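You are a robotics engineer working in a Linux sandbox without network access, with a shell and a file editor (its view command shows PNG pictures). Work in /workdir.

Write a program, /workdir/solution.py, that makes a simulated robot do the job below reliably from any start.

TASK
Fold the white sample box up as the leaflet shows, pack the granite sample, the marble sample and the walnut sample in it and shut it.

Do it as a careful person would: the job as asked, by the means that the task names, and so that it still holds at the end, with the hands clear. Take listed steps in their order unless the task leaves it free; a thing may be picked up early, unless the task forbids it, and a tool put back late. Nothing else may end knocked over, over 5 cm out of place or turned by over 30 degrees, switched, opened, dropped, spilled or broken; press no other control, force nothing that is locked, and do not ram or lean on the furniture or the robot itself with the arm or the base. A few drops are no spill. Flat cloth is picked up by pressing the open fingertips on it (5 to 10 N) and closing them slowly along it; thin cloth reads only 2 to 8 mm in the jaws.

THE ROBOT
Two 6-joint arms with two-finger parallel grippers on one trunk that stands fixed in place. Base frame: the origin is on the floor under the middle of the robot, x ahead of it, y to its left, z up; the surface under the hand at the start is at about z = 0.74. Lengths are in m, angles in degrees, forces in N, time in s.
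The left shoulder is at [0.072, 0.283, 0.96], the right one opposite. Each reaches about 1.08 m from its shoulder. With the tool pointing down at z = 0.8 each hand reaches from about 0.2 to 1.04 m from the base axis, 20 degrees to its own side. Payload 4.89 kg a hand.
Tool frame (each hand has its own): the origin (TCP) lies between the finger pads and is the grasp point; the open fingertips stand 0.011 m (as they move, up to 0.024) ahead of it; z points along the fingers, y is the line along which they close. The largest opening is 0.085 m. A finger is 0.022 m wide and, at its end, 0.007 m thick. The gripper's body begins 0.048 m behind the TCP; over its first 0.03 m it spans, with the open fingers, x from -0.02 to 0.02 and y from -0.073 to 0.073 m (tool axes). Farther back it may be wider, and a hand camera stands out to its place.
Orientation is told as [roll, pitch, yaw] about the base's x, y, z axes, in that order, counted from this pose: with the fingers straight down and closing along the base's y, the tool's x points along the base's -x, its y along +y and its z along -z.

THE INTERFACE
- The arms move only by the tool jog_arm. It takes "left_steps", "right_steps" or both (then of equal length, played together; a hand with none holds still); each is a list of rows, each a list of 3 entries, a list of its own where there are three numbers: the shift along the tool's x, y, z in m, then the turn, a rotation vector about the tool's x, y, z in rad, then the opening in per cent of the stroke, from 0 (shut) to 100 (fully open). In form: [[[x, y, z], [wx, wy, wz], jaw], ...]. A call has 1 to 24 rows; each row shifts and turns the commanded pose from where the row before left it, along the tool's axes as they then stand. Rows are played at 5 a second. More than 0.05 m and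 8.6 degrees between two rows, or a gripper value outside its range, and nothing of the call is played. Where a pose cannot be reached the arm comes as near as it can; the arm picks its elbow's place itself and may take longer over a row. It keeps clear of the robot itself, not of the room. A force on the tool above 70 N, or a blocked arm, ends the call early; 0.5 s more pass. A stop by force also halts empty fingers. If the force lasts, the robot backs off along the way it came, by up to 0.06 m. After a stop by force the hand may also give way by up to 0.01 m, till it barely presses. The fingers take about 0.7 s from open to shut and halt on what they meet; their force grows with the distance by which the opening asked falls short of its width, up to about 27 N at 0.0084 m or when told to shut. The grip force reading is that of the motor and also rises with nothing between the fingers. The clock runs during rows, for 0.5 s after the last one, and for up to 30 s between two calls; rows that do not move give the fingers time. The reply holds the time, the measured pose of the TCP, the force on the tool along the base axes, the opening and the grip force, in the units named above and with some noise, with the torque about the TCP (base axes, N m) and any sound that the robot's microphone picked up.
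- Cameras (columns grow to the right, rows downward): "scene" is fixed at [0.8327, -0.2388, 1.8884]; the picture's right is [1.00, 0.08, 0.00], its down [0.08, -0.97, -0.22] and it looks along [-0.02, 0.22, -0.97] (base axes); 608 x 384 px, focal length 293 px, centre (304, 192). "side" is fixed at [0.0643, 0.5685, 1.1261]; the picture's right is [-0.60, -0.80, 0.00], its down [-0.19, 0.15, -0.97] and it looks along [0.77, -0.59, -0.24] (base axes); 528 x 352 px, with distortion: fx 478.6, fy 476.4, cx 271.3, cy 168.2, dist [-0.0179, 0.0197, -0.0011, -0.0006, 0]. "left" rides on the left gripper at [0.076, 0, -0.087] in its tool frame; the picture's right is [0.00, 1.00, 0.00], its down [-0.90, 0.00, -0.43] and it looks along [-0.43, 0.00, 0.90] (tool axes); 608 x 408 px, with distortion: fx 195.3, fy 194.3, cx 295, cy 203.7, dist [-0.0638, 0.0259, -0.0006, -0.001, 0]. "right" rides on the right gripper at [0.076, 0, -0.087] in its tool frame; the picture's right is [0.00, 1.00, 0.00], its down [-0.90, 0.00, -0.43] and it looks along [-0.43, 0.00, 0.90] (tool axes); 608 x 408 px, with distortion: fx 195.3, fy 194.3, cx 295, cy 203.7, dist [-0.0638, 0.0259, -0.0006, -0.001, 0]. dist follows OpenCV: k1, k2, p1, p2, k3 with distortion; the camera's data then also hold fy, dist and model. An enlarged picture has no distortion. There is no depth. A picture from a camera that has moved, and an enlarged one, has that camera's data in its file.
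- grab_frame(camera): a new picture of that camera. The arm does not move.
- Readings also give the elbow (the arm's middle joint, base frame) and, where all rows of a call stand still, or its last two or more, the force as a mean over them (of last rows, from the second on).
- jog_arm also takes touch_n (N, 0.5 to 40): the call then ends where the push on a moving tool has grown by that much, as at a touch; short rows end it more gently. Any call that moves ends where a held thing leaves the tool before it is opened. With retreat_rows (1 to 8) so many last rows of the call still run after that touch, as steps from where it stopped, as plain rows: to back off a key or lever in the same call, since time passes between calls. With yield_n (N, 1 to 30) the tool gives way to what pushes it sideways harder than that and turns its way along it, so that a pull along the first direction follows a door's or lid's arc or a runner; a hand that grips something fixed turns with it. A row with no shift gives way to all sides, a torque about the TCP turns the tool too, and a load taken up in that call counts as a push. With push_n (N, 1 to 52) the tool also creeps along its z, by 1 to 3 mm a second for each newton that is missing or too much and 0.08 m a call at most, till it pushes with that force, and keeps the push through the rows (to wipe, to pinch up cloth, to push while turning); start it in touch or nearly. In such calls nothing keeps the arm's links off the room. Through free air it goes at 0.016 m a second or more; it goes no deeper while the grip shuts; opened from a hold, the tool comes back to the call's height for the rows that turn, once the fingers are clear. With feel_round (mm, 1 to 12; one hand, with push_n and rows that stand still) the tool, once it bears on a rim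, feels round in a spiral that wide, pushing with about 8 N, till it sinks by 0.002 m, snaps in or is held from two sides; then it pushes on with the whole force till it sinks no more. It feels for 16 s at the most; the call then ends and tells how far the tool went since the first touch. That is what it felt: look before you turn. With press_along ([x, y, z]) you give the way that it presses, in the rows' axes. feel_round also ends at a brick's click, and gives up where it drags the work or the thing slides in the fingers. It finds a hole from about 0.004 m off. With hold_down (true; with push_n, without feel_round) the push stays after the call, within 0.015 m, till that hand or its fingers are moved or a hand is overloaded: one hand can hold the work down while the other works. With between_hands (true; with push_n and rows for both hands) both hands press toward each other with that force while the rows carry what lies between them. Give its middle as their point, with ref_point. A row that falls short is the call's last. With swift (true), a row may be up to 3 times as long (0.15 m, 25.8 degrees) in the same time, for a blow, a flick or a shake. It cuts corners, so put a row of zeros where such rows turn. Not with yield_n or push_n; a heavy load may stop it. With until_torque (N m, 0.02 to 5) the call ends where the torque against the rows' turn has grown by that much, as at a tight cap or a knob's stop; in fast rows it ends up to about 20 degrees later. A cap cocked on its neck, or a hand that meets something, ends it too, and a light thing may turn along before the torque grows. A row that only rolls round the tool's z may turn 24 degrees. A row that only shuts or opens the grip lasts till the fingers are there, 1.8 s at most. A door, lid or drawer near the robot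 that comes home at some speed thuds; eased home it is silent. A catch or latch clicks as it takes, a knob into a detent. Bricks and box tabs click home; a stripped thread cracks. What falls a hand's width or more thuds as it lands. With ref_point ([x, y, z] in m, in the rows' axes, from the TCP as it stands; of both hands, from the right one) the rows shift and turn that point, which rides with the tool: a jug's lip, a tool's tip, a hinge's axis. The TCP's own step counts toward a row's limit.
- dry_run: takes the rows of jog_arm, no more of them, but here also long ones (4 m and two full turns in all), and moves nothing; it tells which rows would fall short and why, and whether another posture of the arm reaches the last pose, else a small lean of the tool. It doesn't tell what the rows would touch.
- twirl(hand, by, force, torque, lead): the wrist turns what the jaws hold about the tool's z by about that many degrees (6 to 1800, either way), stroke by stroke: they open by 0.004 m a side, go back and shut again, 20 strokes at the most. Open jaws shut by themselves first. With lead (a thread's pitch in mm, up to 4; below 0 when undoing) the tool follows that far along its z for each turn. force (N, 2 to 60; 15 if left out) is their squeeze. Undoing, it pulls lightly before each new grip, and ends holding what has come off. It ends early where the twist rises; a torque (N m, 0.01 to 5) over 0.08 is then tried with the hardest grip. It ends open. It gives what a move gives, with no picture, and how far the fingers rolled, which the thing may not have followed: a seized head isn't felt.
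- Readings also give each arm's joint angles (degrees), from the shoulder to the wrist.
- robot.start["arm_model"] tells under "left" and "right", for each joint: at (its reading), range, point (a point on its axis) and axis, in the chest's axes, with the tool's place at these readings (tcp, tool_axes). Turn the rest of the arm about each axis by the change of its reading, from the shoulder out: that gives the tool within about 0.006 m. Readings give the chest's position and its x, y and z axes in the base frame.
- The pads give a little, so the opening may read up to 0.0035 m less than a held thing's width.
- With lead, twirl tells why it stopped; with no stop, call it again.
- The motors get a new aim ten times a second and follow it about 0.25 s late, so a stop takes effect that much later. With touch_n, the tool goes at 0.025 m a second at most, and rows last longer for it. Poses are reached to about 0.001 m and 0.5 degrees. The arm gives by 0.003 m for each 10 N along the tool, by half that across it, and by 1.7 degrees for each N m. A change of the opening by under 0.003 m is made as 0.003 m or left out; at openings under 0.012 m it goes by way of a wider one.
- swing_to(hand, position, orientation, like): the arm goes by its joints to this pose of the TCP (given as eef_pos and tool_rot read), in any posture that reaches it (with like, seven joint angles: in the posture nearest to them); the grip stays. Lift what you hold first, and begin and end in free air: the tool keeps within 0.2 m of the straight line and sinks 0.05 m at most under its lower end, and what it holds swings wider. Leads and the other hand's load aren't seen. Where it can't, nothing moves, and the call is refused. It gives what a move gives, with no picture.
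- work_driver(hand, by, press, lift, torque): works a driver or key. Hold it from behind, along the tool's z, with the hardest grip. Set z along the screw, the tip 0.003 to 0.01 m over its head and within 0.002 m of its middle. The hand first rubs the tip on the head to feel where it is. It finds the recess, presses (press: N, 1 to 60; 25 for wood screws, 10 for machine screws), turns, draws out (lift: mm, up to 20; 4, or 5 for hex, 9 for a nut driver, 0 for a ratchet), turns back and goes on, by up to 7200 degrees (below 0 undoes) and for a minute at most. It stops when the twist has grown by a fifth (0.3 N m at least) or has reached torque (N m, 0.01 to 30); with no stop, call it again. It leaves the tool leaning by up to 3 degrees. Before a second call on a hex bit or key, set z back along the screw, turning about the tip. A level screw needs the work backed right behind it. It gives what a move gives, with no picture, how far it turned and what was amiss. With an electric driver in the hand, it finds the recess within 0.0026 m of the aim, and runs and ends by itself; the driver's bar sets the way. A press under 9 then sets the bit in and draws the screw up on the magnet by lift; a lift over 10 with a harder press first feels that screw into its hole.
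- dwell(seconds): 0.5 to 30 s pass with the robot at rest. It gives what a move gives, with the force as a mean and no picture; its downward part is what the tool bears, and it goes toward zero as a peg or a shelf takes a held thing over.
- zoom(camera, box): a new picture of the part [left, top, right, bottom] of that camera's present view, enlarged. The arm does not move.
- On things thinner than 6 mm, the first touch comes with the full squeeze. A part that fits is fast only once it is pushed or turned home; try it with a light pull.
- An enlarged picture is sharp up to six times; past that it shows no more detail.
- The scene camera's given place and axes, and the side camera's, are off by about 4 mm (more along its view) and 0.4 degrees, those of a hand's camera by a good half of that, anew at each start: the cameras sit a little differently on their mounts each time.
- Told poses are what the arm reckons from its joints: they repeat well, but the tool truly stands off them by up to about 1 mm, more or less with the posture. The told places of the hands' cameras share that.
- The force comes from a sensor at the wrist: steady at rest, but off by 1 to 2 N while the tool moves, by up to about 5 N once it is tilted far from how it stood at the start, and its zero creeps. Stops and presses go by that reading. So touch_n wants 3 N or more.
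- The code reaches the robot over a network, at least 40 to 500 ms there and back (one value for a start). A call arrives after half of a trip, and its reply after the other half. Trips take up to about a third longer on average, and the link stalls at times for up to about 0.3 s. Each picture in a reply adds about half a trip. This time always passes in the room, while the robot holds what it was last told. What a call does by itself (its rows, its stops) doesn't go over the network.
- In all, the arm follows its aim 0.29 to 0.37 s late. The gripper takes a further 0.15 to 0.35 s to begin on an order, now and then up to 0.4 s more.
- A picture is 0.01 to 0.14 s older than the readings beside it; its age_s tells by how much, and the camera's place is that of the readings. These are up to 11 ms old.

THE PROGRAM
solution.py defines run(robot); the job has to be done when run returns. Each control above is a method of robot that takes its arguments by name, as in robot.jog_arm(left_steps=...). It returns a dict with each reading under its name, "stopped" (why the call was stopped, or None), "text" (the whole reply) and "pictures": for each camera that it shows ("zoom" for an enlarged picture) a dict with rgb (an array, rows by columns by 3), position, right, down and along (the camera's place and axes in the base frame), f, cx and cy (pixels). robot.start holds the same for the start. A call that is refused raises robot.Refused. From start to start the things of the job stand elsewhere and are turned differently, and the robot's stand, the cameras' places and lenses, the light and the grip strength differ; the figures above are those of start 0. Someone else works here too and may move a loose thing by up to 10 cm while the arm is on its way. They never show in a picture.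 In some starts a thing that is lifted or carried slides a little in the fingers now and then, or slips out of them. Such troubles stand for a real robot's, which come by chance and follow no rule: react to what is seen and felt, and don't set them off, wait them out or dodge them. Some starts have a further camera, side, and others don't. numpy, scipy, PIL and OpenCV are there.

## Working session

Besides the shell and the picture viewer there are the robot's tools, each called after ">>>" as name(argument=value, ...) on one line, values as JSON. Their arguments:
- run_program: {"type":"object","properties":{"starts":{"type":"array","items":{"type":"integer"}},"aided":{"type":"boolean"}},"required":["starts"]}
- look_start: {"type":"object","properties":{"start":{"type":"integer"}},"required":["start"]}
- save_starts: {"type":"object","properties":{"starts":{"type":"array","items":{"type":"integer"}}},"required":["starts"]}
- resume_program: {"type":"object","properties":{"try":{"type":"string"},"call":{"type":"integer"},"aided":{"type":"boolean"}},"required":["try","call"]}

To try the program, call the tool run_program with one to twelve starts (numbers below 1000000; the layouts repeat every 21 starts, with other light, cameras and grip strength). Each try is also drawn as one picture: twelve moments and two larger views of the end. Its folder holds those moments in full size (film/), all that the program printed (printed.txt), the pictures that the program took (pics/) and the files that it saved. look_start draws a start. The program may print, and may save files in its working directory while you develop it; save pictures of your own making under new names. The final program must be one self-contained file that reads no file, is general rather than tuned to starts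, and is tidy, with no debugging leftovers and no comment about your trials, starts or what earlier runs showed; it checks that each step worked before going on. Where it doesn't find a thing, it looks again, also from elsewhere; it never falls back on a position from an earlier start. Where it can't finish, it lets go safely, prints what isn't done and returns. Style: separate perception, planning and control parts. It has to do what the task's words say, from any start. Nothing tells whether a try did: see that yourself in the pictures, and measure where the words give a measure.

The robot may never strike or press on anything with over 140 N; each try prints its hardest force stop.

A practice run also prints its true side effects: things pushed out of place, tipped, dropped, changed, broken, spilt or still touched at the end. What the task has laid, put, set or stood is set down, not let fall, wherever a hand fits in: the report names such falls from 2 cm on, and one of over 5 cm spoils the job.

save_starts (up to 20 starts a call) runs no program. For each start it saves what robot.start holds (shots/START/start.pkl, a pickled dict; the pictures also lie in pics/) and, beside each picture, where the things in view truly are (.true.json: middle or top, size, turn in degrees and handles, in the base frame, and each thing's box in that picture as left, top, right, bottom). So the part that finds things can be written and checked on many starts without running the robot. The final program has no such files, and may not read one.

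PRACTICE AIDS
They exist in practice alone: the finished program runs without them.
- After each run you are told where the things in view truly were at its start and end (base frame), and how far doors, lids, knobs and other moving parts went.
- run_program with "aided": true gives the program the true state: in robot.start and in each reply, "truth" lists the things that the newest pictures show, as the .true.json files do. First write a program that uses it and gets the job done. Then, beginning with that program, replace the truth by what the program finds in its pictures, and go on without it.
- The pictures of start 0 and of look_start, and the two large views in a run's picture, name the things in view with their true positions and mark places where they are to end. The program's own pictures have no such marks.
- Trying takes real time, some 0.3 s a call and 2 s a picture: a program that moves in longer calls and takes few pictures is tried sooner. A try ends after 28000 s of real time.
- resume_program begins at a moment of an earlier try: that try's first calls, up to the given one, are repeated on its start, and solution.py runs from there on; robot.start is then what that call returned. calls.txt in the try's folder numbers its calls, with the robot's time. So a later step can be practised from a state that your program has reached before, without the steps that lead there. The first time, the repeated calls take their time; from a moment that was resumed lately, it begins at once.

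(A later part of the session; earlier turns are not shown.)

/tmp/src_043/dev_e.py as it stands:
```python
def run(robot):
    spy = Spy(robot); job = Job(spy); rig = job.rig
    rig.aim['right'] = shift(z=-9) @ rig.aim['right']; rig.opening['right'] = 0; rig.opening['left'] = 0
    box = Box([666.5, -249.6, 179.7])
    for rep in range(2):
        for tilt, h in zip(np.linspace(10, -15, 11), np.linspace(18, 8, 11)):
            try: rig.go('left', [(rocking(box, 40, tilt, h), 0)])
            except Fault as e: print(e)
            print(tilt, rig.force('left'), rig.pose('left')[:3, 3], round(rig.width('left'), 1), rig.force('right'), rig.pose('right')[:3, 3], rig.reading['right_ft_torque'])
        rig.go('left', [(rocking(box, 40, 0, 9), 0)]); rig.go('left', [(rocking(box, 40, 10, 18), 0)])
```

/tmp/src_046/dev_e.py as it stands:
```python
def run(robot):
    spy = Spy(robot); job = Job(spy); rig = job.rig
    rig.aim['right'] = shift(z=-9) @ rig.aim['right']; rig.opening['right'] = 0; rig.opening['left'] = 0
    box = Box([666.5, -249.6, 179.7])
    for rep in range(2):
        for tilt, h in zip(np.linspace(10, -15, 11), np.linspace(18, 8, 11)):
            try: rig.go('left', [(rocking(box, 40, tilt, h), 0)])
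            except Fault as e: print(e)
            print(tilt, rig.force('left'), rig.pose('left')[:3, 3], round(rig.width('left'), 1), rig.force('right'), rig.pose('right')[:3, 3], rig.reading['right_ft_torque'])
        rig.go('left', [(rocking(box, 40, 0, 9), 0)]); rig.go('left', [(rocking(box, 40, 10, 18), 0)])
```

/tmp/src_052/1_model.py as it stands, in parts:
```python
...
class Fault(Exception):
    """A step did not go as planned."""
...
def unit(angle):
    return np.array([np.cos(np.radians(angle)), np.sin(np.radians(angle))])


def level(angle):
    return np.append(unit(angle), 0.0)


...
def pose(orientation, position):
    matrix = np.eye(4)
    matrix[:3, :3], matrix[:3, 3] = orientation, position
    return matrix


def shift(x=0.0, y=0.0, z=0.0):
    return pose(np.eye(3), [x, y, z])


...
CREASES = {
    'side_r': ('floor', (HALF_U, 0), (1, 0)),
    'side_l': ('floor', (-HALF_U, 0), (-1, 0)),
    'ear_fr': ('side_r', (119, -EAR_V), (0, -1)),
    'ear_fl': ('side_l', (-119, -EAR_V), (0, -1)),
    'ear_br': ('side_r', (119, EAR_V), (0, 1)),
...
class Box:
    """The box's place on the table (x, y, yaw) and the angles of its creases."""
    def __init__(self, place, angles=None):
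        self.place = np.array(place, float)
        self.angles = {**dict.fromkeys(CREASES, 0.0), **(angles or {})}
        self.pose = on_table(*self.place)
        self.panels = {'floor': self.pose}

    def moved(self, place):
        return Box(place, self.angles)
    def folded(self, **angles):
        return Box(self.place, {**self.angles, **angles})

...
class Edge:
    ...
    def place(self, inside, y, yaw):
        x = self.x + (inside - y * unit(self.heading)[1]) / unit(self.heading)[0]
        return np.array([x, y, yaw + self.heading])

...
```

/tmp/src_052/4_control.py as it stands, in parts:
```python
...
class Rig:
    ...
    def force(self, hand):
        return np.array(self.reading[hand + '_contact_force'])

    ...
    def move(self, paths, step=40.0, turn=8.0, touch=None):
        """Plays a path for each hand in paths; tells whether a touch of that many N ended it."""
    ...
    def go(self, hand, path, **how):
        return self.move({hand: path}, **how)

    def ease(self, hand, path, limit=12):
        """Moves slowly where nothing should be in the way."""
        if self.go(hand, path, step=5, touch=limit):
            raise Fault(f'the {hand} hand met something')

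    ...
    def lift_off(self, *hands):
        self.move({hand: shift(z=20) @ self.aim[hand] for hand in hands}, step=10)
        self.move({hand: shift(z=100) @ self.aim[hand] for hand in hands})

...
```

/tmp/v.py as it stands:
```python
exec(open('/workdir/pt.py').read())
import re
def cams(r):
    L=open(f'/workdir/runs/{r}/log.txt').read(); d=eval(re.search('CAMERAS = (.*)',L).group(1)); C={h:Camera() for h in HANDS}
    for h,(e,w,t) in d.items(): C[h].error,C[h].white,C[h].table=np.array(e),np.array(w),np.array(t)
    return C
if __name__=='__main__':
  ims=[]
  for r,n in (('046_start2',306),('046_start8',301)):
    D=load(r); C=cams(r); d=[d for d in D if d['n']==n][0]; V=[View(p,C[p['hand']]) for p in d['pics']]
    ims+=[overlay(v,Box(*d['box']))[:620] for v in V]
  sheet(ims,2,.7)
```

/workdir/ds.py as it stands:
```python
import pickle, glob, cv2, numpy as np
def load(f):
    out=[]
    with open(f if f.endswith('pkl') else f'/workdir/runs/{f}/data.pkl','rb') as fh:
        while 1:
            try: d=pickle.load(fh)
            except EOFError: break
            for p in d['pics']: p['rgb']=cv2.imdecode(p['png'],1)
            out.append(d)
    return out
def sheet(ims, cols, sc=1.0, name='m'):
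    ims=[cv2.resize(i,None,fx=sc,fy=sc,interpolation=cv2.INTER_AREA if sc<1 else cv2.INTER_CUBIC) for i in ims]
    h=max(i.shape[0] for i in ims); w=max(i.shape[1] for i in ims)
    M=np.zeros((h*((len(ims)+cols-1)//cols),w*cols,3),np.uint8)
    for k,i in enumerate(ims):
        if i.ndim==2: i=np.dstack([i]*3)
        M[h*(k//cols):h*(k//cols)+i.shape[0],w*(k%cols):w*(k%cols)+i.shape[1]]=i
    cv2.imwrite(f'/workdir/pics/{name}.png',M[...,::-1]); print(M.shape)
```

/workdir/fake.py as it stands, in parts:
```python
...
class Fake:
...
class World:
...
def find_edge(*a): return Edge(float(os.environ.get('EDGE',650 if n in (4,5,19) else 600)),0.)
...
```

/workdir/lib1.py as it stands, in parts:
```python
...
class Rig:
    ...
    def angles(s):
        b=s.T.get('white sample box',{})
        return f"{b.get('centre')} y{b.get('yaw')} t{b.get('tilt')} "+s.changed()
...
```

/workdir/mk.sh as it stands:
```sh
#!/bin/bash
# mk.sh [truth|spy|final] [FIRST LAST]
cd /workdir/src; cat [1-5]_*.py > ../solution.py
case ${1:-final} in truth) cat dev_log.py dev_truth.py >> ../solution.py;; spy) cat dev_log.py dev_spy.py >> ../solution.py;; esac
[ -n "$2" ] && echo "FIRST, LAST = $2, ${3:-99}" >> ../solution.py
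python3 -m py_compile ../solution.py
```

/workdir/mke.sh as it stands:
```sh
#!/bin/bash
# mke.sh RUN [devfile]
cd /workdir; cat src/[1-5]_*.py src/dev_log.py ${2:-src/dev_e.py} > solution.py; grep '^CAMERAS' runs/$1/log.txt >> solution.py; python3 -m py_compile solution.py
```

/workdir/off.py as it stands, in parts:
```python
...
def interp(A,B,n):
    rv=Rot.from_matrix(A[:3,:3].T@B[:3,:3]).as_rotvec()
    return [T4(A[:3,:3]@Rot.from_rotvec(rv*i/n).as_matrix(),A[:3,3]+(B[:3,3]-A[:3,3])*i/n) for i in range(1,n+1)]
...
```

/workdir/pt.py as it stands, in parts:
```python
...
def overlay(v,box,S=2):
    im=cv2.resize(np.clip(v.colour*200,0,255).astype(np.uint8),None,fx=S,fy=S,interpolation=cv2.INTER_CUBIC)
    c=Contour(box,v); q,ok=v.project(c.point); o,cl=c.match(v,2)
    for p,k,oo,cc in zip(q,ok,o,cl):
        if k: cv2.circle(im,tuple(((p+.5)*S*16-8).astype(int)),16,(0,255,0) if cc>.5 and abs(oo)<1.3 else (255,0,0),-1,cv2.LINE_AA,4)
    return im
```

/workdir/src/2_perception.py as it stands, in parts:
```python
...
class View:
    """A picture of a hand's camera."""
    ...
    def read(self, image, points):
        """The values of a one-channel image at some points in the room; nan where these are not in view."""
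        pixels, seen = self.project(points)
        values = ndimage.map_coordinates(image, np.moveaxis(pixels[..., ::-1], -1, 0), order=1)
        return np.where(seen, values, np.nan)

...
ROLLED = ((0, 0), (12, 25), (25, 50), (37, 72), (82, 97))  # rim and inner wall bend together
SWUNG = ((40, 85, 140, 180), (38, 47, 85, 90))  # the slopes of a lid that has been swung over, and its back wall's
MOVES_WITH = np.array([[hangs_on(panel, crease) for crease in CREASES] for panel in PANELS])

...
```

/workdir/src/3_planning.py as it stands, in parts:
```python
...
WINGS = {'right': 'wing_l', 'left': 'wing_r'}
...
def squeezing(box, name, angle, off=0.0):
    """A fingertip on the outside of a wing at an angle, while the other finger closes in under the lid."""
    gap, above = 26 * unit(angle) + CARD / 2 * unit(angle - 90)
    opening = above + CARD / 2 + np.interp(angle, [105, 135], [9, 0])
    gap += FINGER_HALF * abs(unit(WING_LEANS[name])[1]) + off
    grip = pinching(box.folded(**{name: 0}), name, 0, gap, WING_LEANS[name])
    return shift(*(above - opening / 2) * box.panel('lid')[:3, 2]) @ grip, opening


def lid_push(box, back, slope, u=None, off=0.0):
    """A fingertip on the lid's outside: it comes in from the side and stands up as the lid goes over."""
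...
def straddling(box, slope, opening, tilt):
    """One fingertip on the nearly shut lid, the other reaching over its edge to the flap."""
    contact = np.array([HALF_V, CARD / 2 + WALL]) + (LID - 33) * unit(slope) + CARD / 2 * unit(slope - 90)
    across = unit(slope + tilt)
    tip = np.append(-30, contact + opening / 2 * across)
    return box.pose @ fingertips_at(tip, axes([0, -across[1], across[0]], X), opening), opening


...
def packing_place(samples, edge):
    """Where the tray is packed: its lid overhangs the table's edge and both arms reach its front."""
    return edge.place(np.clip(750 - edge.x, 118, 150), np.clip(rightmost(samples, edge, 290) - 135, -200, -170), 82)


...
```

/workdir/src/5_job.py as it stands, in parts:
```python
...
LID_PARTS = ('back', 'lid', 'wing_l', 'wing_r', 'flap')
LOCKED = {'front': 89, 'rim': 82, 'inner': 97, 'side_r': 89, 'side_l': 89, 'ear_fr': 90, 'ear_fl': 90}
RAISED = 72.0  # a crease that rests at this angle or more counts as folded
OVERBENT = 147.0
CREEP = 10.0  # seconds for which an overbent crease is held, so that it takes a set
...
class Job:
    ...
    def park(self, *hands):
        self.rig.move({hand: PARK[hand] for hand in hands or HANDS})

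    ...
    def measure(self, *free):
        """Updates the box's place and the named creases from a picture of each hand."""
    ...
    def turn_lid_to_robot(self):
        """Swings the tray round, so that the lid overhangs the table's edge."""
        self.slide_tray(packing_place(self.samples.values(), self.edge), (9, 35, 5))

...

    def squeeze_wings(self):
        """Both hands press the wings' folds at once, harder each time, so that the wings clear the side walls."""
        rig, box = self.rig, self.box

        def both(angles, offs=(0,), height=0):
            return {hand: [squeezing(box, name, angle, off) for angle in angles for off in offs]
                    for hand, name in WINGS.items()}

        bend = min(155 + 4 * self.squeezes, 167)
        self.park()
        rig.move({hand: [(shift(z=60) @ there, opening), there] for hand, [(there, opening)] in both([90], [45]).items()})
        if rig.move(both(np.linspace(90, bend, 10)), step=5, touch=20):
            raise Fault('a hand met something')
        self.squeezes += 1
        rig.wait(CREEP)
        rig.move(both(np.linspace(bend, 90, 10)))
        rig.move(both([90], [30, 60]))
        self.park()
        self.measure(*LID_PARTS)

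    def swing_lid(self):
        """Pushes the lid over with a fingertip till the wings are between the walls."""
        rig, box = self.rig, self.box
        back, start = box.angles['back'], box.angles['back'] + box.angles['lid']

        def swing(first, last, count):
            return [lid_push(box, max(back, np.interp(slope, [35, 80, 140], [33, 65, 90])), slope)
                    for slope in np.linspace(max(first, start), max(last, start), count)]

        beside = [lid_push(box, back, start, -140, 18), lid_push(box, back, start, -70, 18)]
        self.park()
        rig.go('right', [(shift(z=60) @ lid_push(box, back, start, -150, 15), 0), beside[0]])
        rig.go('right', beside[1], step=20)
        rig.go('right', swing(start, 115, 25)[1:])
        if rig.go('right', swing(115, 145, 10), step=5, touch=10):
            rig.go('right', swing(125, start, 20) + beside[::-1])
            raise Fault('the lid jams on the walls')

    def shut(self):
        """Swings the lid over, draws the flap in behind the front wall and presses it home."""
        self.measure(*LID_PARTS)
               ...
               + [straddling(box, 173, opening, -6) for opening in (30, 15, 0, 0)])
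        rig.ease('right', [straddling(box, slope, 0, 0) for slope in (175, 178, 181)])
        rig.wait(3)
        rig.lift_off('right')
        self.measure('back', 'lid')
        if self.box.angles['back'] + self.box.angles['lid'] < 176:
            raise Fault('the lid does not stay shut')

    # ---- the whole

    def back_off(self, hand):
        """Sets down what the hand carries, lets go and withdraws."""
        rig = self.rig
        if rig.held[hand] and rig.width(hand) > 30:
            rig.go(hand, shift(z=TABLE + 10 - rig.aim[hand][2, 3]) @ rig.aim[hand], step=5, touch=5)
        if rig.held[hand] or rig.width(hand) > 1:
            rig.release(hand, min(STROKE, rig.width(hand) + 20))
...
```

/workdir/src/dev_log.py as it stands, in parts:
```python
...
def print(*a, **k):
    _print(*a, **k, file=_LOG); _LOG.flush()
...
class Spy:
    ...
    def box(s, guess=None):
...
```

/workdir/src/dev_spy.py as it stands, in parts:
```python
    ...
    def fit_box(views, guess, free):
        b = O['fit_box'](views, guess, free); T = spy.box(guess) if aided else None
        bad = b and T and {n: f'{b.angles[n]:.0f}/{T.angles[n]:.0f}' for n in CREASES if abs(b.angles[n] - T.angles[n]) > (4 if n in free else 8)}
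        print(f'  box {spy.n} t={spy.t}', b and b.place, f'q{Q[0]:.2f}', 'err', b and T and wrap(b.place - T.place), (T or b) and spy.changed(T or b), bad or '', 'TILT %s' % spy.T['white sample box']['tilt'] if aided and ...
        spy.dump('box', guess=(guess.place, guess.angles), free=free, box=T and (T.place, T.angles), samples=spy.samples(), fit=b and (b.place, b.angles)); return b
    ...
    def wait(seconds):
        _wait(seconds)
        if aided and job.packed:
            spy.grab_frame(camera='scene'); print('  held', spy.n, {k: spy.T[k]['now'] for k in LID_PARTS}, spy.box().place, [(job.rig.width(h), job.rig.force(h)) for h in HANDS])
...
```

View /workdir/runs/054_start20/film.png

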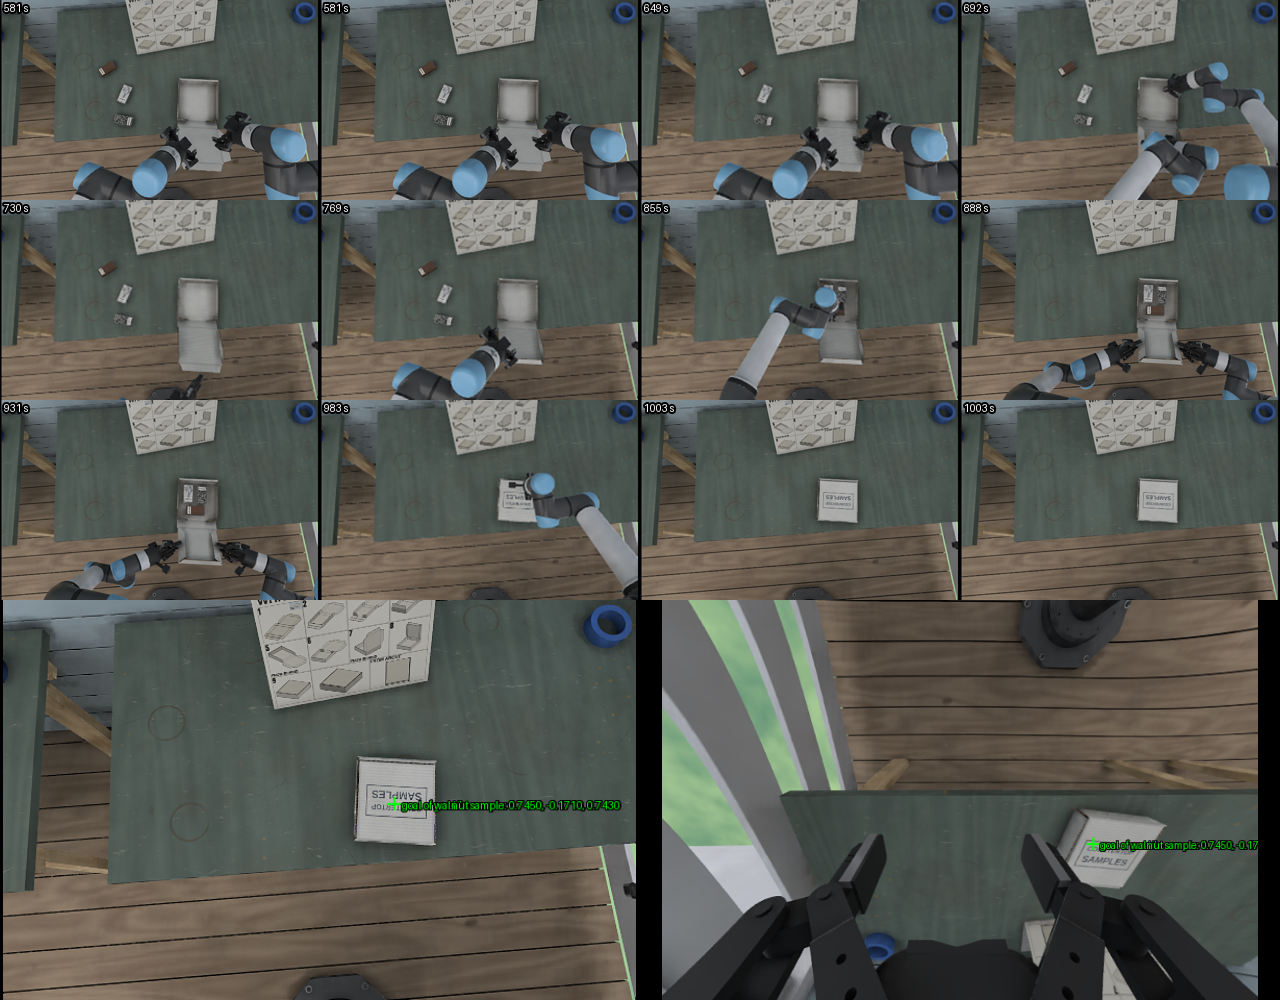

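```bash
cd /workdir && python3 - <<'EOF'
from ds import load
import glob
for r in sorted(glob.glob('runs/046_start*'))+['runs/051_start7','runs/054_start20']:
    try: D=load(r.split('/')[1])
    except Exception as e: print(r,e); continue
    d=[d for d in D if d['kind']=='box'][-1] if any(d['kind']=='box' for d in D) else None
    if d: T=d['truth']; print(r, {k:(T[k]['now']) for k in ('back','lid','flap','wing_l','wing_r','side_l','side_r','ear_bl','ear_br','front','inner') if k in T}, round(T['back']['now']+T['lid']['now'],1))
print(T['lid']); print(T['flap']); print(T['white sample box'])
EOF
```

```text
runs/046_start10 {'back': 89.5, 'lid': 91.4, 'flap': 88.7, 'wing_l': 87.6, 'wing_r': 87.5, 'side_l': 90.2, 'side_r': 89.8, 'ear_bl': 89.5, 'ear_br': 89.5, 'front': 89.4, 'inner': 98.5} 180.9
runs/046_start12 {'back': 89.1, 'lid': 91.9, 'flap': 88.2, 'wing_l': 87.5, 'wing_r': 87.4, 'side_l': 90.0, 'side_r': 89.3, 'ear_bl': 89.5, 'ear_br': 89.5, 'front': 89.4, 'inner': 98.8} 181.0
runs/046_start13 {'back': 89.4, 'lid': 91.3, 'flap': 88.8, 'wing_l': 87.5, 'wing_r': 87.4, 'side_l': 90.0, 'side_r': 89.3, 'ear_bl': 89.5, 'ear_br': 89.5, 'front': 89.5, 'inner': 101.1} 180.7
runs/046_start14 {'back': 89.3, 'lid': 91.4, 'flap': 88.7, 'wing_l': 87.6, 'wing_r': 87.4, 'side_l': 90.2, 'side_r': 89.1, 'ear_bl': 89.5, 'ear_br': 89.7, 'front': 89.4, 'inner': 99.0} 180.7
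runs/046_start19 {'back': 88.9, 'lid': 92.0, 'flap': 88.0, 'wing_l': 87.5, 'wing_r': 87.4, 'side_l': 90.0, 'side_r': 89.2, 'ear_bl': 89.5, 'ear_br': 90.8, 'front': 89.4, 'inner': 99.2} 180.9
runs/046_start2 {'back': 89.6, 'lid': 91.3, 'flap': 88.9, 'wing_l': 87.6, 'wing_r': 87.4, 'side_l': 90.3, 'side_r': 89.5, 'ear_bl': 89.5, 'ear_br': 89.5, 'front': 89.4, 'inner': 99.3} 180.9
runs/046_start4 {'back': 87.9, 'lid': 92.5, 'flap': 87.2, 'wing_l': 87.6, 'wing_r': 87.5, 'side_l': 90.4, 'side_r': 90.0, 'ear_bl': 89.4, 'ear_br': 89.4, 'front': 89.4, 'inner': 99.5} 180.4
runs/046_start5 {'back': 89.2, 'lid': 91.7, 'flap': 88.3, 'wing_l': 87.5, 'wing_r': 87.5, 'side_l': 89.7, 'side_r': 90.0, 'ear_bl': 89.5, 'ear_br': 89.5, 'front': 89.4, 'inner': 98.4} 180.9
runs/046_start6 {'back': 89.3, 'lid': 91.6, 'flap': 88.5, 'wing_l': 87.5, 'wing_r': 87.5, 'side_l': 89.9, 'side_r': 89.7, 'ear_bl': 89.5, 'ear_br': 89.5, 'front': 89.4, 'inner': 99.0} 180.9
runs/046_start7 {'back': 89.5, 'lid': 91.3, 'flap': 88.8, 'wing_l': 87.5, 'wing_r': 87.4, 'side_l': 89.6, 'side_r': 89.1, 'ear_bl': 89.5, 'ear_br': 89.5, 'front': 89.4, 'inner': 99.4} 180.8
runs/046_start8 {'back': 89.0, 'lid': 91.6, 'flap': 88.4, 'wing_l': 87.6, 'wing_r': 87.5, 'side_l': 90.5, 'side_r': 89.9, 'ear_bl': 89.5, 'ear_br': 89.5, 'front': 89.4, 'inner': 98.8} 180.6
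runs/046_start9 {'back': 89.7, 'lid': 90.8, 'flap': 89.3, 'wing_l': 87.6, 'wing_r': 87.4, 'side_l': 90.2, 'side_r': 89.2, 'ear_bl': 89.5, 'ear_br': 89.5, 'front': 89.5, 'inner': 100.6} 180.5
runs/054_start20 {'back': 86.9, 'lid': 91.1, 'flap': 87.8, 'wing_l': 91.6, 'wing_r': 89.8, 'side_l': 90.6, 'side_r': 89.9, 'ear_bl': 89.4, 'ear_br': 89.3, 'front': 89.4, 'inner': 98.1} 178.0
{'name': 'white sample box lid', 'centre': [0.74, -0.17, 0.788], 'moves': 'turns', 'axis': [0.14, 0.99, 0.0], 'pivot': [0.644, -0.157, 0.784], 'now': 91.1, 'shut_open': [90.0, 0.0], 't': 996.5}
{'name': 'white sample box lid flap', 'centre': [0.836, -0.183, 0.774], 'handles': [[0.837, -0.183, 0.764]], 'moves': 'turns', 'axis': [0.14, 0.99, 0.0], 'pivot': [0.835, -0.183, 0.791], 'now': 87.8, 'shut_open': [90.0, 0.0], 't': 996.5}
{'name': 'white sample box', 'centre': [0.747, -0.171, 0.741], 'size': [0.193, 0.203, 0.003], 'yaw': 82.0, 'tilt': 0, 'foot_top_z': [0.74, 0.743], 't': 996.5}
```

```bash
cd /workdir && tail -24 runs/054_start20/calls.txt; cat > src/dev_x.py <<'EOF'
def run(robot):
    spy = Spy(robot); job = Job(spy); rig = job.rig
    spy.grab_frame(camera='scene'); box = job.box = spy.box()
    def show(tag):
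        spy.grab_frame(camera='scene'); spy.grab_frame(camera='right'); spy.pics = []; T = spy.T
        print(tag, spy.t, {k: (T[k]['now'], round(spy.t - T[k]['t'])) for k in LID_PARTS if k in T}, round(T['back']['now'] + T['lid']['now'], 1), rig.force('right'), rig.pose('right')[:3, 3], spy.box().place)
    show('start'); rig.wait(30); show('30 s')
    for slope, hold, drag in ((181, 10, 0), (183, 3, 0), (183, 20, 0), (183, 5, 6)):
        rig.go('right', [straddling(box, 172, 0, 0)]); show('over')
        rig.go('right', [straddling(box, s, 0, 0) for s in (175, 178, slope)], step=5, touch=25)
        if drag: rig.go('right', shift(*(drag * level(box.place[2] - 90))) @ rig.aim['right'], step=2)
        rig.wait(hold); show(f'pressed {slope} {hold} {drag}')
        rig.lift_off('right'); show('off'); rig.wait(10); show('10 s')
EOF
./mke.sh 052_start20 src/dev_x.py
```

```text
314 945.1 s jog_arm
315 945.4 s grab_frame
316 945.7 s grab_frame
317 952.2 s jog_arm
318 956.1 s jog_arm
319 957.8 s jog_arm
320 963.5 s jog_arm
321 969.2 s jog_arm
322 970.4 s jog_arm
323 973.5 s jog_arm
324 975.4 s jog_arm
325 977.1 s jog_arm
326 979.8 s jog_arm
327 982.7 s jog_arm
328 984.8 s jog_arm
329 988.5 s dwell
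330 988.6 s grab_frame
331 990.0 s jog_arm
332 991.5 s jog_arm
333 996.5 s jog_arm
334 996.7 s grab_frame
335 997.1 s grab_frame
336 1002.9 s jog_arm
337 1003.0 s grab_frame
```

>>> resume_program(try="054_start20", call=332, aided=true)

```text
start 20: the program ran to its end; ended at 1144 s after 63 calls; force stops 0; side effects: none; picture: runs/055_start20/film.png
truly, at the start (base frame, m): white sample box middle [0.811, -0.077, 0.741], turned -164.0 degrees; granite sample middle [0.678, 0.202, 0.75], turned -16.0 degrees; white sample box inside top [0.812, -0.078, 0.743], turned -164.0 degrees; marble sample middle [0.81, 0.19, 0.75], turned -116.0 degrees; walnut sample middle [0.953, 0.276, 0.75], turned -150.0 degrees; white sample box right back ear middle [0.732, -0.227, 0.741], turned to 0.0 degrees (shut 90.0, open 0.0); white sample box right side middle [0.698, -0.11, 0.741], turned to 0.0 degrees (shut 90.0, open 0.0); white sample box right lid wing middle [0.775, -0.342, 0.741], turned to 0.0 degrees (shut 90.0, open 0.0); white sample box back wall middle [0.846, -0.195, 0.741], turned to -0.0 degrees (shut 90.0, open 0.0); white sample box right front ear middle [0.663, 0.011, 0.741], turned to 0.0 degrees (shut 90.0, open 0.0); white sample box lid middle [0.879, -0.308, 0.741], turned to 0.0 degrees (shut 90.0, open 0.0); white sample box inner wall middle [0.763, 0.089, 0.741], turned to 0.0 degrees (shut 90.0, open 0.0); white sample box wall top middle [0.769, 0.066, 0.741], turned to 0.0 degrees (shut 90.0, open 0.0)
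truly, at the end (base frame, m): white sample box middle [0.747, -0.171, 0.741], turned 82.0 degrees; granite sample middle [0.775, -0.198, 0.753], turned 82.0 degrees; white sample box inside top [0.745, -0.171, 0.743], turned 82.0 degrees; marble sample middle [0.786, -0.13, 0.753], turned -98.0 degrees; walnut sample middle [0.697, -0.155, 0.753], turned 173.0 degrees; white sample box wall top middle [0.845, -0.184, 0.785], turned to 80.8 degrees (shut 90.0, open 0.0); white sample box lid flap middle [0.837, -0.183, 0.775], turned to 87.9 degrees (shut 90.0, open 0.0); white sample box lid middle [0.74, -0.17, 0.788], turned to 90.9 degrees (shut 90.0, open 0.0); white sample box inner wall middle [0.841, -0.184, 0.764], turned to 98.1 degrees (shut 90.0, open 0.0); white sample box front wall middle [0.848, -0.185, 0.763], turned to 89.4 degrees (shut 90.0, open 0.0); white sample box left lid wing middle [0.731, -0.261, 0.772], turned to 91.6 degrees (shut 90.0, open 0.0); white sample box left side middle [0.734, -0.266, 0.763], turned to 90.6 degrees (shut 90.0, open 0.0); white sample box right lid wing middle [0.756, -0.079, 0.772], turned to 89.8 degrees (shut 90.0, open 0.0); white sample box right side middle [0.76, -0.075, 0.763], turned to 89.8 degrees (shut 90.0, open 0.0); white sample box left back ear middle [0.64, -0.229, 0.763], turned to 89.4 degrees (shut 90.0, open 0.0); white sample box back wall middle [0.645, -0.157, 0.763], turned to 86.9 degrees (shut 90.0, open 0.0)
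truly, parts that move: white sample box right back ear turns from 90 (shut) to 0 (open) degrees: 0 at the start, 0 to 89.7 on the way, 89.7 at the end; white sample box right side turns from 90 (shut) to 0 (open) degrees: 0 at the start, 0 to 89.9 on the way, 89.8 at the end; white sample box right lid wing turns from 90 (shut) to 0 (open) degrees: 0 at the start, 0 to 152.2 on the way, 89.8 at the end; white sample box back wall turns from 90 (shut) to 0 (open) degrees: -0 at the start, -0 to 90.6 on the way, 86.9 at the end; white sample box right front ear turns from 90 (shut) to 0 (open) degrees: 0 at the start, 0 to 0 on the way, 0 at the end; white sample box lid turns from 90 (shut) to 0 (open) degrees: 0 at the start, -3.2 to 94.5 on the way, 90.9 at the end; white sample box inner wall turns from 90 (shut) to 0 (open) degrees: 0 at the start, 0 to 98.1 on the way, 98.1 at the end; white sample box wall top turns from 90 (shut) to 0 (open) degrees: 0 at the start, 0 to 80.8 on the way, 80.8 at the end
```

```bash
cd /workdir; cut -c1-260 runs/055_start20/log.txt
```

```text
start 991.5 {'back': (86.9, 0), 'lid': (91.1, 0), 'wing_l': (91.6, 0), 'wing_r': (89.8, 0), 'flap': (87.8, 0)} 178.0 [0.2 0.1 0.4] [ 801.3 -207.6  928.9] [ 747.  -171.    82.1]
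30 s 1023.0 {'back': (86.9, 0), 'lid': (91.1, 0), 'wing_l': (91.6, 0), 'wing_r': (89.8, 0), 'flap': (87.8, 0)} 178.0 [-0.1  0.  -0.3] [ 801.5 -207.6  928.7] [ 747.  -171.    82.1]
over 1025.1 {'back': (86.9, 0), 'lid': (91.1, 0), 'wing_l': (91.6, 0), 'wing_r': (89.8, 0), 'flap': (87.8, 0)} 178.0 [-0.3  0.   0.2] [ 795.  -207.6  832.2] [ 747.  -171.    82.1]
pressed 181 10 0 1038.4 {'back': (87.3, 0), 'lid': (93.5, 0), 'wing_l': (91.6, 0), 'wing_r': (89.8, 0), 'flap': (86.1, 0)} 180.8 [-0.4  0.6  0.3] [ 800.5 -208.6  807.5] [ 747.  -171.    82.1]
off 1041.7 {'back': (87.3, 0), 'lid': (93.5, 0), 'wing_l': (91.6, 0), 'wing_r': (89.8, 0), 'flap': (86.1, 0)} 180.8 [ 0.   0.7 -0.1] [ 800.4 -209.5  927.7] [ 747.  -171.    82.1]
10 s 1053.0 {'back': (87.3, 0), 'lid': (93.5, 0), 'wing_l': (91.6, 0), 'wing_r': (89.8, 0), 'flap': (86.1, 0)} 180.8 [-0.1  0.9 -0.1] [ 800.5 -209.6  927.7] [ 747.  -171.    82.1]
over 1055.0 {'back': (87.3, 0), 'lid': (93.5, 0), 'wing_l': (91.6, 0), 'wing_r': (89.8, 0), 'flap': (86.1, 0)} 180.8 [0.5 0.7 0.1] [ 795.3 -208.3  832.3] [ 747.  -171.    82.1]
pressed 183 3 0 1061.6 {'back': (88.0, 0), 'lid': (93.9, 0), 'wing_l': (91.6, 0), 'wing_r': (89.8, 0), 'flap': (86.0, 0)} 181.9 [0.4 0.6 5.8] [ 801.7 -207.9  804.2] [ 747.  -171.    82.1]
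off 1065.0 {'back': (87.9, 0), 'lid': (94.0, 0), 'wing_l': (91.6, 0), 'wing_r': (89.8, 0), 'flap': (85.8, 0)} 181.9 [0.3 0.4 0.1] [ 802.  -209.   921.9] [ 747.  -171.    82.1]
10 s 1076.3 {'back': (87.9, 0), 'lid': (94.0, 0), 'wing_l': (91.6, 0), 'wing_r': (89.8, 0), 'flap': (85.8, 0)} 181.9 [0.1 0.1 0.1] [ 801.8 -209.   921.7] [ 747.  -171.    82.1]
over 1078.6 {'back': (87.9, 0), 'lid': (94.0, 0), 'wing_l': (91.6, 0), 'wing_r': (89.8, 0), 'flap': (85.8, 0)} 181.9 [ 0.2 -0.4  0.2] [ 795.5 -207.8  833. ] [ 747.  -171.    82.1]
pressed 183 20 0 1102.1 {'back': (88.1, 0), 'lid': (93.9, 0), 'wing_l': (91.6, 0), 'wing_r': (89.8, 0), 'flap': (86.0, 0)} 182.0 [-0.6  1.1  5.8] [ 801.8 -208.5  804.1] [ 747.  -171.    82.1]
off 1105.6 {'back': (87.0, 0), 'lid': (92.8, 0), 'wing_l': (91.6, 0), 'wing_r': (89.8, 0), 'flap': (86.6, 0)} 179.8 [-0.4  0.9  0.6] [ 801.9 -208.9  922. ] [ 747.  -171.    82.1]
10 s 1116.9 {'back': (87.0, 0), 'lid': (92.8, 0), 'wing_l': (91.6, 0), 'wing_r': (89.8, 0), 'flap': (86.6, 0)} 179.8 [-0.4  0.7  0.8] [ 802.  -209.1  921.8] [ 747.  -171.    82.1]
over 1118.9 {'back': (87.0, 0), 'lid': (92.8, 0), 'wing_l': (91.6, 0), 'wing_r': (89.8, 0), 'flap': (86.6, 0)} 179.8 [ 0.3 -0.2 -0.1] [ 796.  -207.5  832.7] [ 747.  -171.    82.1]
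pressed 183 5 6 1129.0 {'back': (90.6, 0), 'lid': (91.4, 0), 'wing_l': (91.6, 0), 'wing_r': (89.8, 0), 'flap': (89.1, 0)} 182.0 [-3.2  1.6  6.3] [ 807.4 -209.1  804.1] [ 747.  -171.    82.2]
off 1132.3 {'back': (86.9, 0), 'lid': (90.9, 0), 'wing_l': (91.6, 0), 'wing_r': (89.8, 0), 'flap': (87.9, 0)} 177.8 [-0.4  0.4  0. ] [ 808.5 -210.4  922. ] [ 747.  -171.    82.2]
10 s 1143.6 {'back': (86.9, 0), 'lid': (90.9, 0), 'wing_l': (91.6, 0), 'wing_r': (89.8, 0), 'flap': (87.9, 0)} 177.8 [-0.8  0.3  0.2] [ 808.6 -210.1  921.8] [ 747.  -171.    82.2]
```

```bash
cd /workdir && cat > /tmp/t_end.py <<'EOF'
exec(open('/tmp/v.py').read().split("if __name__")[0])
import glob
for r in sorted(glob.glob('/workdir/runs/046_start*'))+sorted(glob.glob('/workdir/runs/052_start*')):
    r=r.split('/')[-1]; D=load(r); C=cams(r); d=[d for d in D if d['kind']=='box'][-1]
    if r in ('052_start20','052_start21'): continue
    V=[View(p,C[p['hand']]) for p in d['pics']]
    b=fit_box(V,Box(*d['guess']),('back','lid')); T=d['box'] and d['box'][1]
    print(r, b and (round(b.angles['back'],1), round(b.angles['back']+b.angles['lid'],1)), T and round(T['back']+T['lid'],1))
EOF
cat pt.py | head -20; python3 /tmp/t_end.py
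```

```text
import sys,time; sys.path.insert(0,'/workdir')
from ds import *
for f in ('1_model','2_perception'): exec(compile(open(f'/workdir/src/{f}.py').read(),f,'exec'))
np.set_printoptions(precision=1,suppress=True,linewidth=200)
def overlay(v,box,S=2):
    im=cv2.resize(np.clip(v.colour*200,0,255).astype(np.uint8),None,fx=S,fy=S,interpolation=cv2.INTER_CUBIC)
    c=Contour(box,v); q,ok=v.project(c.point); o,cl=c.match(v,2)
    for p,k,oo,cc in zip(q,ok,o,cl):
        if k: cv2.circle(im,tuple(((p+.5)*S*16-8).astype(int)),16,(0,255,0) if cc>.5 and abs(oo)<1.3 else (255,0,0),-1,cv2.LINE_AA,4)
    return im
046_start10 (np.float64(88.8), np.float64(181.2)) 180.9
046_start12 (np.float64(104.1), np.float64(180.6)) 181.0
046_start13 (np.float64(87.8), np.float64(180.6)) 180.7
046_start14 (np.float64(89.2), np.float64(181.1)) 180.7
046_start19 (np.float64(87.5), np.float64(181.1)) 180.9
046_start2 (np.float64(87.8), np.float64(181.0)) 180.9
046_start4 (np.float64(88.5), np.float64(180.5)) 180.4
046_start5 (np.float64(103.2), np.float64(180.5)) 180.9
046_start6 (np.float64(88.6), np.float64(181.1)) 180.9
046_start7 (np.float64(88.9), np.float64(180.9)) 180.8
046_start8 (np.float64(88.5), np.float64(181.0)) 180.6
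046_start9 (np.float64(90.4), np.float64(180.5)) 180.5
052_start22 (np.float64(91.1), np.float64(180.6)) None
052_start24 (np.float64(91.2), np.float64(181.1)) None
052_start25 (np.float64(102.8), np.float64(180.6)) None
052_start32 (np.float64(97.2), np.float64(178.7)) None
052_start34 (np.float64(90.0), np.float64(181.2)) None
052_start36 (np.float64(89.7), np.float64(181.1)) None
052_start37 (np.float64(88.8), np.float64(181.0)) None
052_start38 (np.float64(87.3), np.float64(179.8)) None
052_start39 (np.float64(100.9), np.float64(181.0)) None
052_start40 (np.float64(89.2), np.float64(181.4)) None
```

```bash
cd /workdir && python3 - <<'EOF'
def sub(f, a, b):
    s = open(f).read(); assert s.count(a) == 1, (f, a, s.count(a)); open(f, 'w').write(s.replace(a, b))
M, P, J, E = 'src/1_model.py', 'src/3_planning.py', 'src/5_job.py', 'src/2_perception.py'
sub(P, "gap, above = 26 * unit(angle) +", "gap, above = np.interp(angle, [105, 150], [26, 36]) * unit(angle) +")
sub(M, "        self.panels = {'floor': self.pose}\n", "        self.panels = {'floor': self.pose}\n        self.slope = self.angles['back'] + self.angles['lid']  # the lid's: 0 when flat and open, 180 when shut\n")
s = open(J).read()
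a, b = s.index("    def squeeze_wings"), s.index("    # ---- the whole")
s = s[:a] + '''    def squeeze_wings(self):
        """Both hands press the wings' folds at once, flatter each time, so that the wings clear the side walls."""
        rig, box = self.rig, self.box
        bending = np.linspace(90, min(160 + 3 * self.squeezes, 166), 12)

        def paths(angles, off=0):
            return {hand: [squeezing(box, name, angle, off) for angle in angles] for hand, name in WINGS.items()}

        self.park()
        rig.move(paths([90], 45))
        if rig.move(paths(bending), step=5, touch=20):
            raise Fault('a hand met something')
        self.squeezes += 1
        rig.wait(CREEP)
        rig.move(paths(bending[::-1]))
        rig.move(paths([90], 45))
        self.park()
        self.measure(*LID_PARTS)

    def swing_lid(self):
        """Pushes the lid over with a fingertip till its wings are between the side walls."""
        rig, box = self.rig, self.box
        back, start = box.angles['back'], box.slope

        def swing(first, last, count):
            return [lid_push(box, max(back, np.interp(slope, [35, 80, 140], [33, 65, 90])), slope)
                    for slope in np.linspace(max(first, start), max(last, start), count)]

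        beside, over = (lid_push(box, back, start, u, 18) for u in (-140, -70))
        rig.go('right', [(shift(z=60) @ lid_push(box, back, start, -150, 15), 0), beside])
        rig.go('right', over, step=20)
        rig.go('right', swing(start, 115, 25)[1:])
        if rig.go('right', swing(115, 145, 10), step=5, touch=10):
            rig.go('right', swing(125, start, 20) + [over, beside])
            raise Fault('the lid jams on the walls')

    def tuck_flap(self):
        """Straddles the lid's edge and draws the flap in behind the front wall."""
        rig, box = self.rig, self.box
        rig.go('right', [straddling(box, 155, 0, 0)]
               + [straddling(box, 160, opening, 0) for opening in (0, 12, 24, 36, 46)])
        rig.go('right', [straddling(box, 162, 46, tilt) for tilt in (8, 16, 24, 28)])
        rig.go('right', [straddling(box, 163, *grip) for grip in ((40, 30), (35, 33), (31, 36), (31, 36))])
        rig.ease('right', [straddling(box, slope, 31, 36 - 0.7 * (slope - 163)) for slope in (165, 167, 169, 171, 172)])
        rig.go('right', [straddling(box, 172, 42, tilt) for tilt in (25, 16, 8, 0, -6)]
               + [straddling(box, 173, opening, -6) for opening in (30, 15, 0, 0)])

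    def press_lid(self):
        """Presses the lid home twice, as it rises a little when the back wall settles."""
        rig = self.rig
        rig.go('right', straddling(self.box, 173, 0, 0))
        for _ in range(2):
            rig.ease('right', [straddling(self.box, slope, 0, 0) for slope in (175, 178, 181.5)])
            rig.wait(3)
            rig.go('right', straddling(self.box, 173, 0, 0), step=3)
        rig.lift_off('right')

    def shut(self):
        """Takes the lid on from where it rests."""
        if self.measure(*LID_PARTS).slope < 115:
            self.turn_lid_to_robot()
            self.squeeze_wings()
        self.park()
        if self.box.slope < 150:
            self.swing_lid()
        if self.box.slope < 174:
            self.tuck_flap()
        self.box = self.box.folded(back=89, lid=91)
        self.press_lid()
        if self.measure('back', 'lid').slope < 179:
            raise Fault('the lid does not stay shut')

''' + s[b:]
open(J, 'w').write(s)
sub(E, "SWUNG = ((40, 85, 140, 180), (38, 47, 85, 90))  # the slopes of a lid that has been swung over, and its back wall's\n", "SWUNG = ((40, 85, 140, 180), (38, 47, 85, 90))  # slopes of a lid that has been swung over, and its back wall's angles\n")
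EOF
cat > /tmp/t_fail.py <<'EOF'
exec(open('/tmp/v.py').read().split("if __name__")[0])
_refine=refine; Q=[0]
def refine(*a):
    r=_refine(*a); Q[0]=r[2]; return r
ims=[]
for r,lo in (('052_start20',300),('052_start21',376)):
    D=load(r); C=cams(r)
    for d in [d for d in D if d['kind']=='box' and d['n']>lo][:7]:
        V=[View(p,C[p['hand']]) for p in d['pics']]; t=time.time()
        g=Box(*d['guess']); b=fit_box(V,g,d['free'])
        print(r,d['n'],g.place,round(g.slope),f'{Q[0]:.2f}',b and (b.place,{k:round(b.angles[k]) for k in d['free']}),round(time.time()-t,1))
EOF
python3 /tmp/t_fail.py
```

```text
052_start20 306 [ 748.  -167.8   82.8] 180 0.31 None 4.0
052_start20 309 [ 748.  -167.8   82.8] 180 0.72 (array([ 889.4, -154. ,  109.7]), {'back': 41, 'lid': 21, 'wing_l': 74, 'wing_r': 21, 'flap': 84}) 4.1
052_start20 312 [ 748.  -167.8   82.8] 180 0.31 None 4.1
052_start20 318 [ 748.  -167.8   82.8] 180 0.22 None 3.9
052_start20 321 [ 748.  -167.8   82.8] 180 0.75 (array([ 889.1, -154.3,  110. ]), {'back': 41, 'lid': 21, 'wing_l': 87, 'wing_r': 20, 'flap': 85}) 4.2
052_start20 324 [ 748.  -167.8   82.8] 180 0.35 None 3.6
052_start20 330 [ 748.  -167.8   82.8] 180 0.29 None 3.6
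052_start21 383 [ 749.  -169.8   81.8] 180 0.14 None 4.2
052_start21 386 [ 749.  -169.8   81.8] 180 0.36 None 3.6
052_start21 389 [ 749.  -169.8   81.8] 180 0.24 None 3.9
052_start21 395 [ 749.  -169.8   81.8] 180 0.26 None 3.8
052_start21 398 [ 749.  -169.8   81.8] 180 0.36 None 3.8
052_start21 401 [ 749.  -169.8   81.8] 180 0.23 None 4.1
052_start21 407 [ 749.  -169.8   81.8] 180 0.26 None 3.8
```

```bash
cd /workdir && cat > /tmp/t_f2.py <<'EOF'
exec(open('/tmp/v.py').read().split("if __name__")[0])
ims=[]
for r,n in (('052_start20',309),('052_start21',386)):
    D=load(r); C=cams(r); d=[d for d in D if d['n']==n][0]
    V=[View(p,C[p['hand']]) for p in d['pics']]; b=fit_box(V,Box(*d['guess']),d['free']) or Box(*d['guess'])
    ims+=[overlay(v,b)[:620] for v in V]
sheet(ims,2,.6)
EOF
python3 /tmp/t_f2.py
```

```text
(744, 1460, 3)
```

View /workdir/pics/m.png

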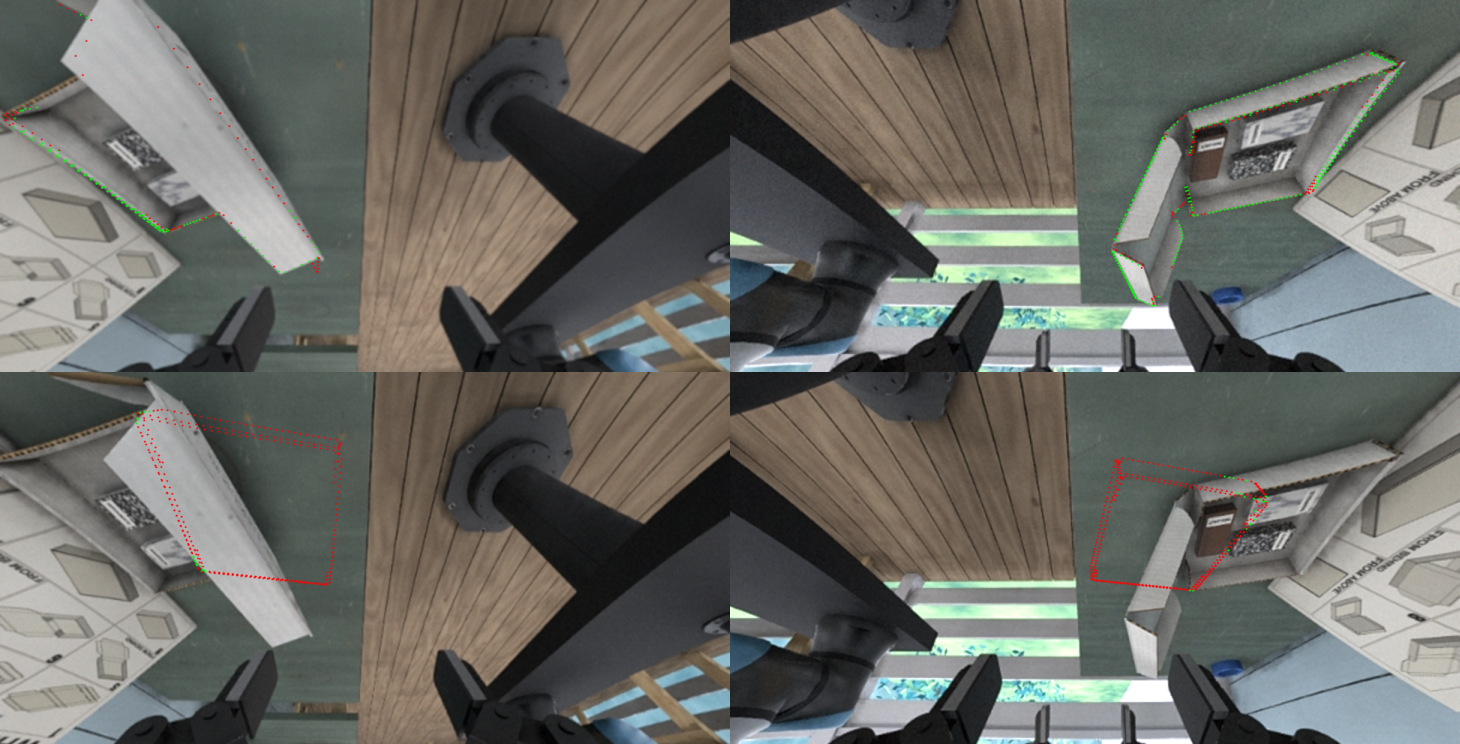

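```bash
cd /workdir && python3 - <<'EOF'
def sub(f, a, b):
    s = open(f).read(); assert s.count(a) == 1, (f, a, s.count(a)); open(f, 'w').write(s.replace(a, b))
J = 'src/5_job.py'
sub(J, '''    def swing_lid(self):
        """Pushes the lid over with a fingertip till its wings are between the side walls."""
        rig, box = self.rig, self.box
        back, start = box.angles['back'], box.slope
''', '''    def swing_lid(self, box):
        """Pushes the lid over with a fingertip till its wings are between the side walls."""
        rig, back, start = self.rig, box.angles['back'], box.slope
''')
sub(J, '''    def tuck_flap(self):
        """Straddles the lid's edge and draws the flap in behind the front wall."""
        rig, box = self.rig, self.box
''', '''    def tuck_flap(self, box):
        """Straddles the lid's edge and draws the flap in behind the front wall."""
        rig = self.rig
''')
sub(J, '''        self.park()
        if self.box.slope < 150:
            self.swing_lid()
        if self.box.slope < 174:
            self.tuck_flap()
        self.box = self.box.folded(back=89, lid=91)
''', '''        box, self.box = self.box, self.box.folded(**SPRUNG_BACK)
        self.park()
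        if box.slope < 150:
            self.swing_lid(box)
        if box.slope < 174:
            self.tuck_flap(box)
        self.box = box.folded(back=89, lid=91)
''')
sub(J, "RAISED = 72.0", "SPRUNG_BACK = {'back': 43, 'lid': 24}  # where the lid rests if it is let go before its flap is in\nRAISED = 72.0")
EOF
cat > /tmp/inject.py <<'EOF'
_sq, _tf = Job.squeeze_wings, Job.tuck_flap; _N = dict(s=0, t=0)
def sq(s):
    _N['s'] += 1
    if _N['s'] > 1: _sq(s)
def tf(s, box):
    _N['t'] += 1
    if _N['t'] > 1: return _tf(s, box)
    s.rig.go('right', [straddling(box, 155, 0, 0)] + [straddling(box, 160, o, 0) for o in (0, 12, 24, 36, 46)])
    s.rig.go('right', [straddling(box, a, 46, 0) for a in (163, 166, 169)]); raise Fault('injected')
Job.squeeze_wings, Job.tuck_flap = sq, tf
EOF
cat > /tmp/ik.py <<'EOF'
import sys; sys.argv=['x']; exec(open('/workdir/fake.py').read().split("if __name__")[0])
for n in (0,4,9,2):
  for back,lid in ((26,10),(34,-2),(43,22),(47,38),(52,52),(60,60),(85,60),(88,80),(88,90)):
    r=Fake(n); W=World(n); j=Job(r); j.edge=find_edge(); j.samples={}; j.park()
    j.box=Box(packing_place([],j.edge)+[0,-15*(n==9),0],dict.fromkeys(CREASES,88)).folded(back=back,lid=lid); print(n,back,lid); j.shut()
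EOF
python3 /tmp/ik.py 2>&1 | tail -60
```

```text
0 26 10
0 34 -2
0 43 22
0 47 38
0 52 52
0 60 60
0 85 60
0 88 80
0 88 90
4 26 10
4 34 -2
4 43 22
4 47 38
4 52 52
4 60 60
4 85 60
4 88 80
4 88 90
9 26 10
9 34 -2
9 43 22
9 47 38
9 52 52
9 60 60
9 85 60
9 88 80
9 88 90
2 26 10
2 34 -2
2 43 22
2 47 38
2 52 52
2 60 60
2 85 60
2 88 80
2 88 90
```

```bash
cd /workdir && ./mk.sh spy 8 99 && grep '^CAMERAS' runs/052_start20/log.txt >> solution.py && cat /tmp/inject.py >> solution.py && python3 -m py_compile solution.py
```

```text
(no output)
```

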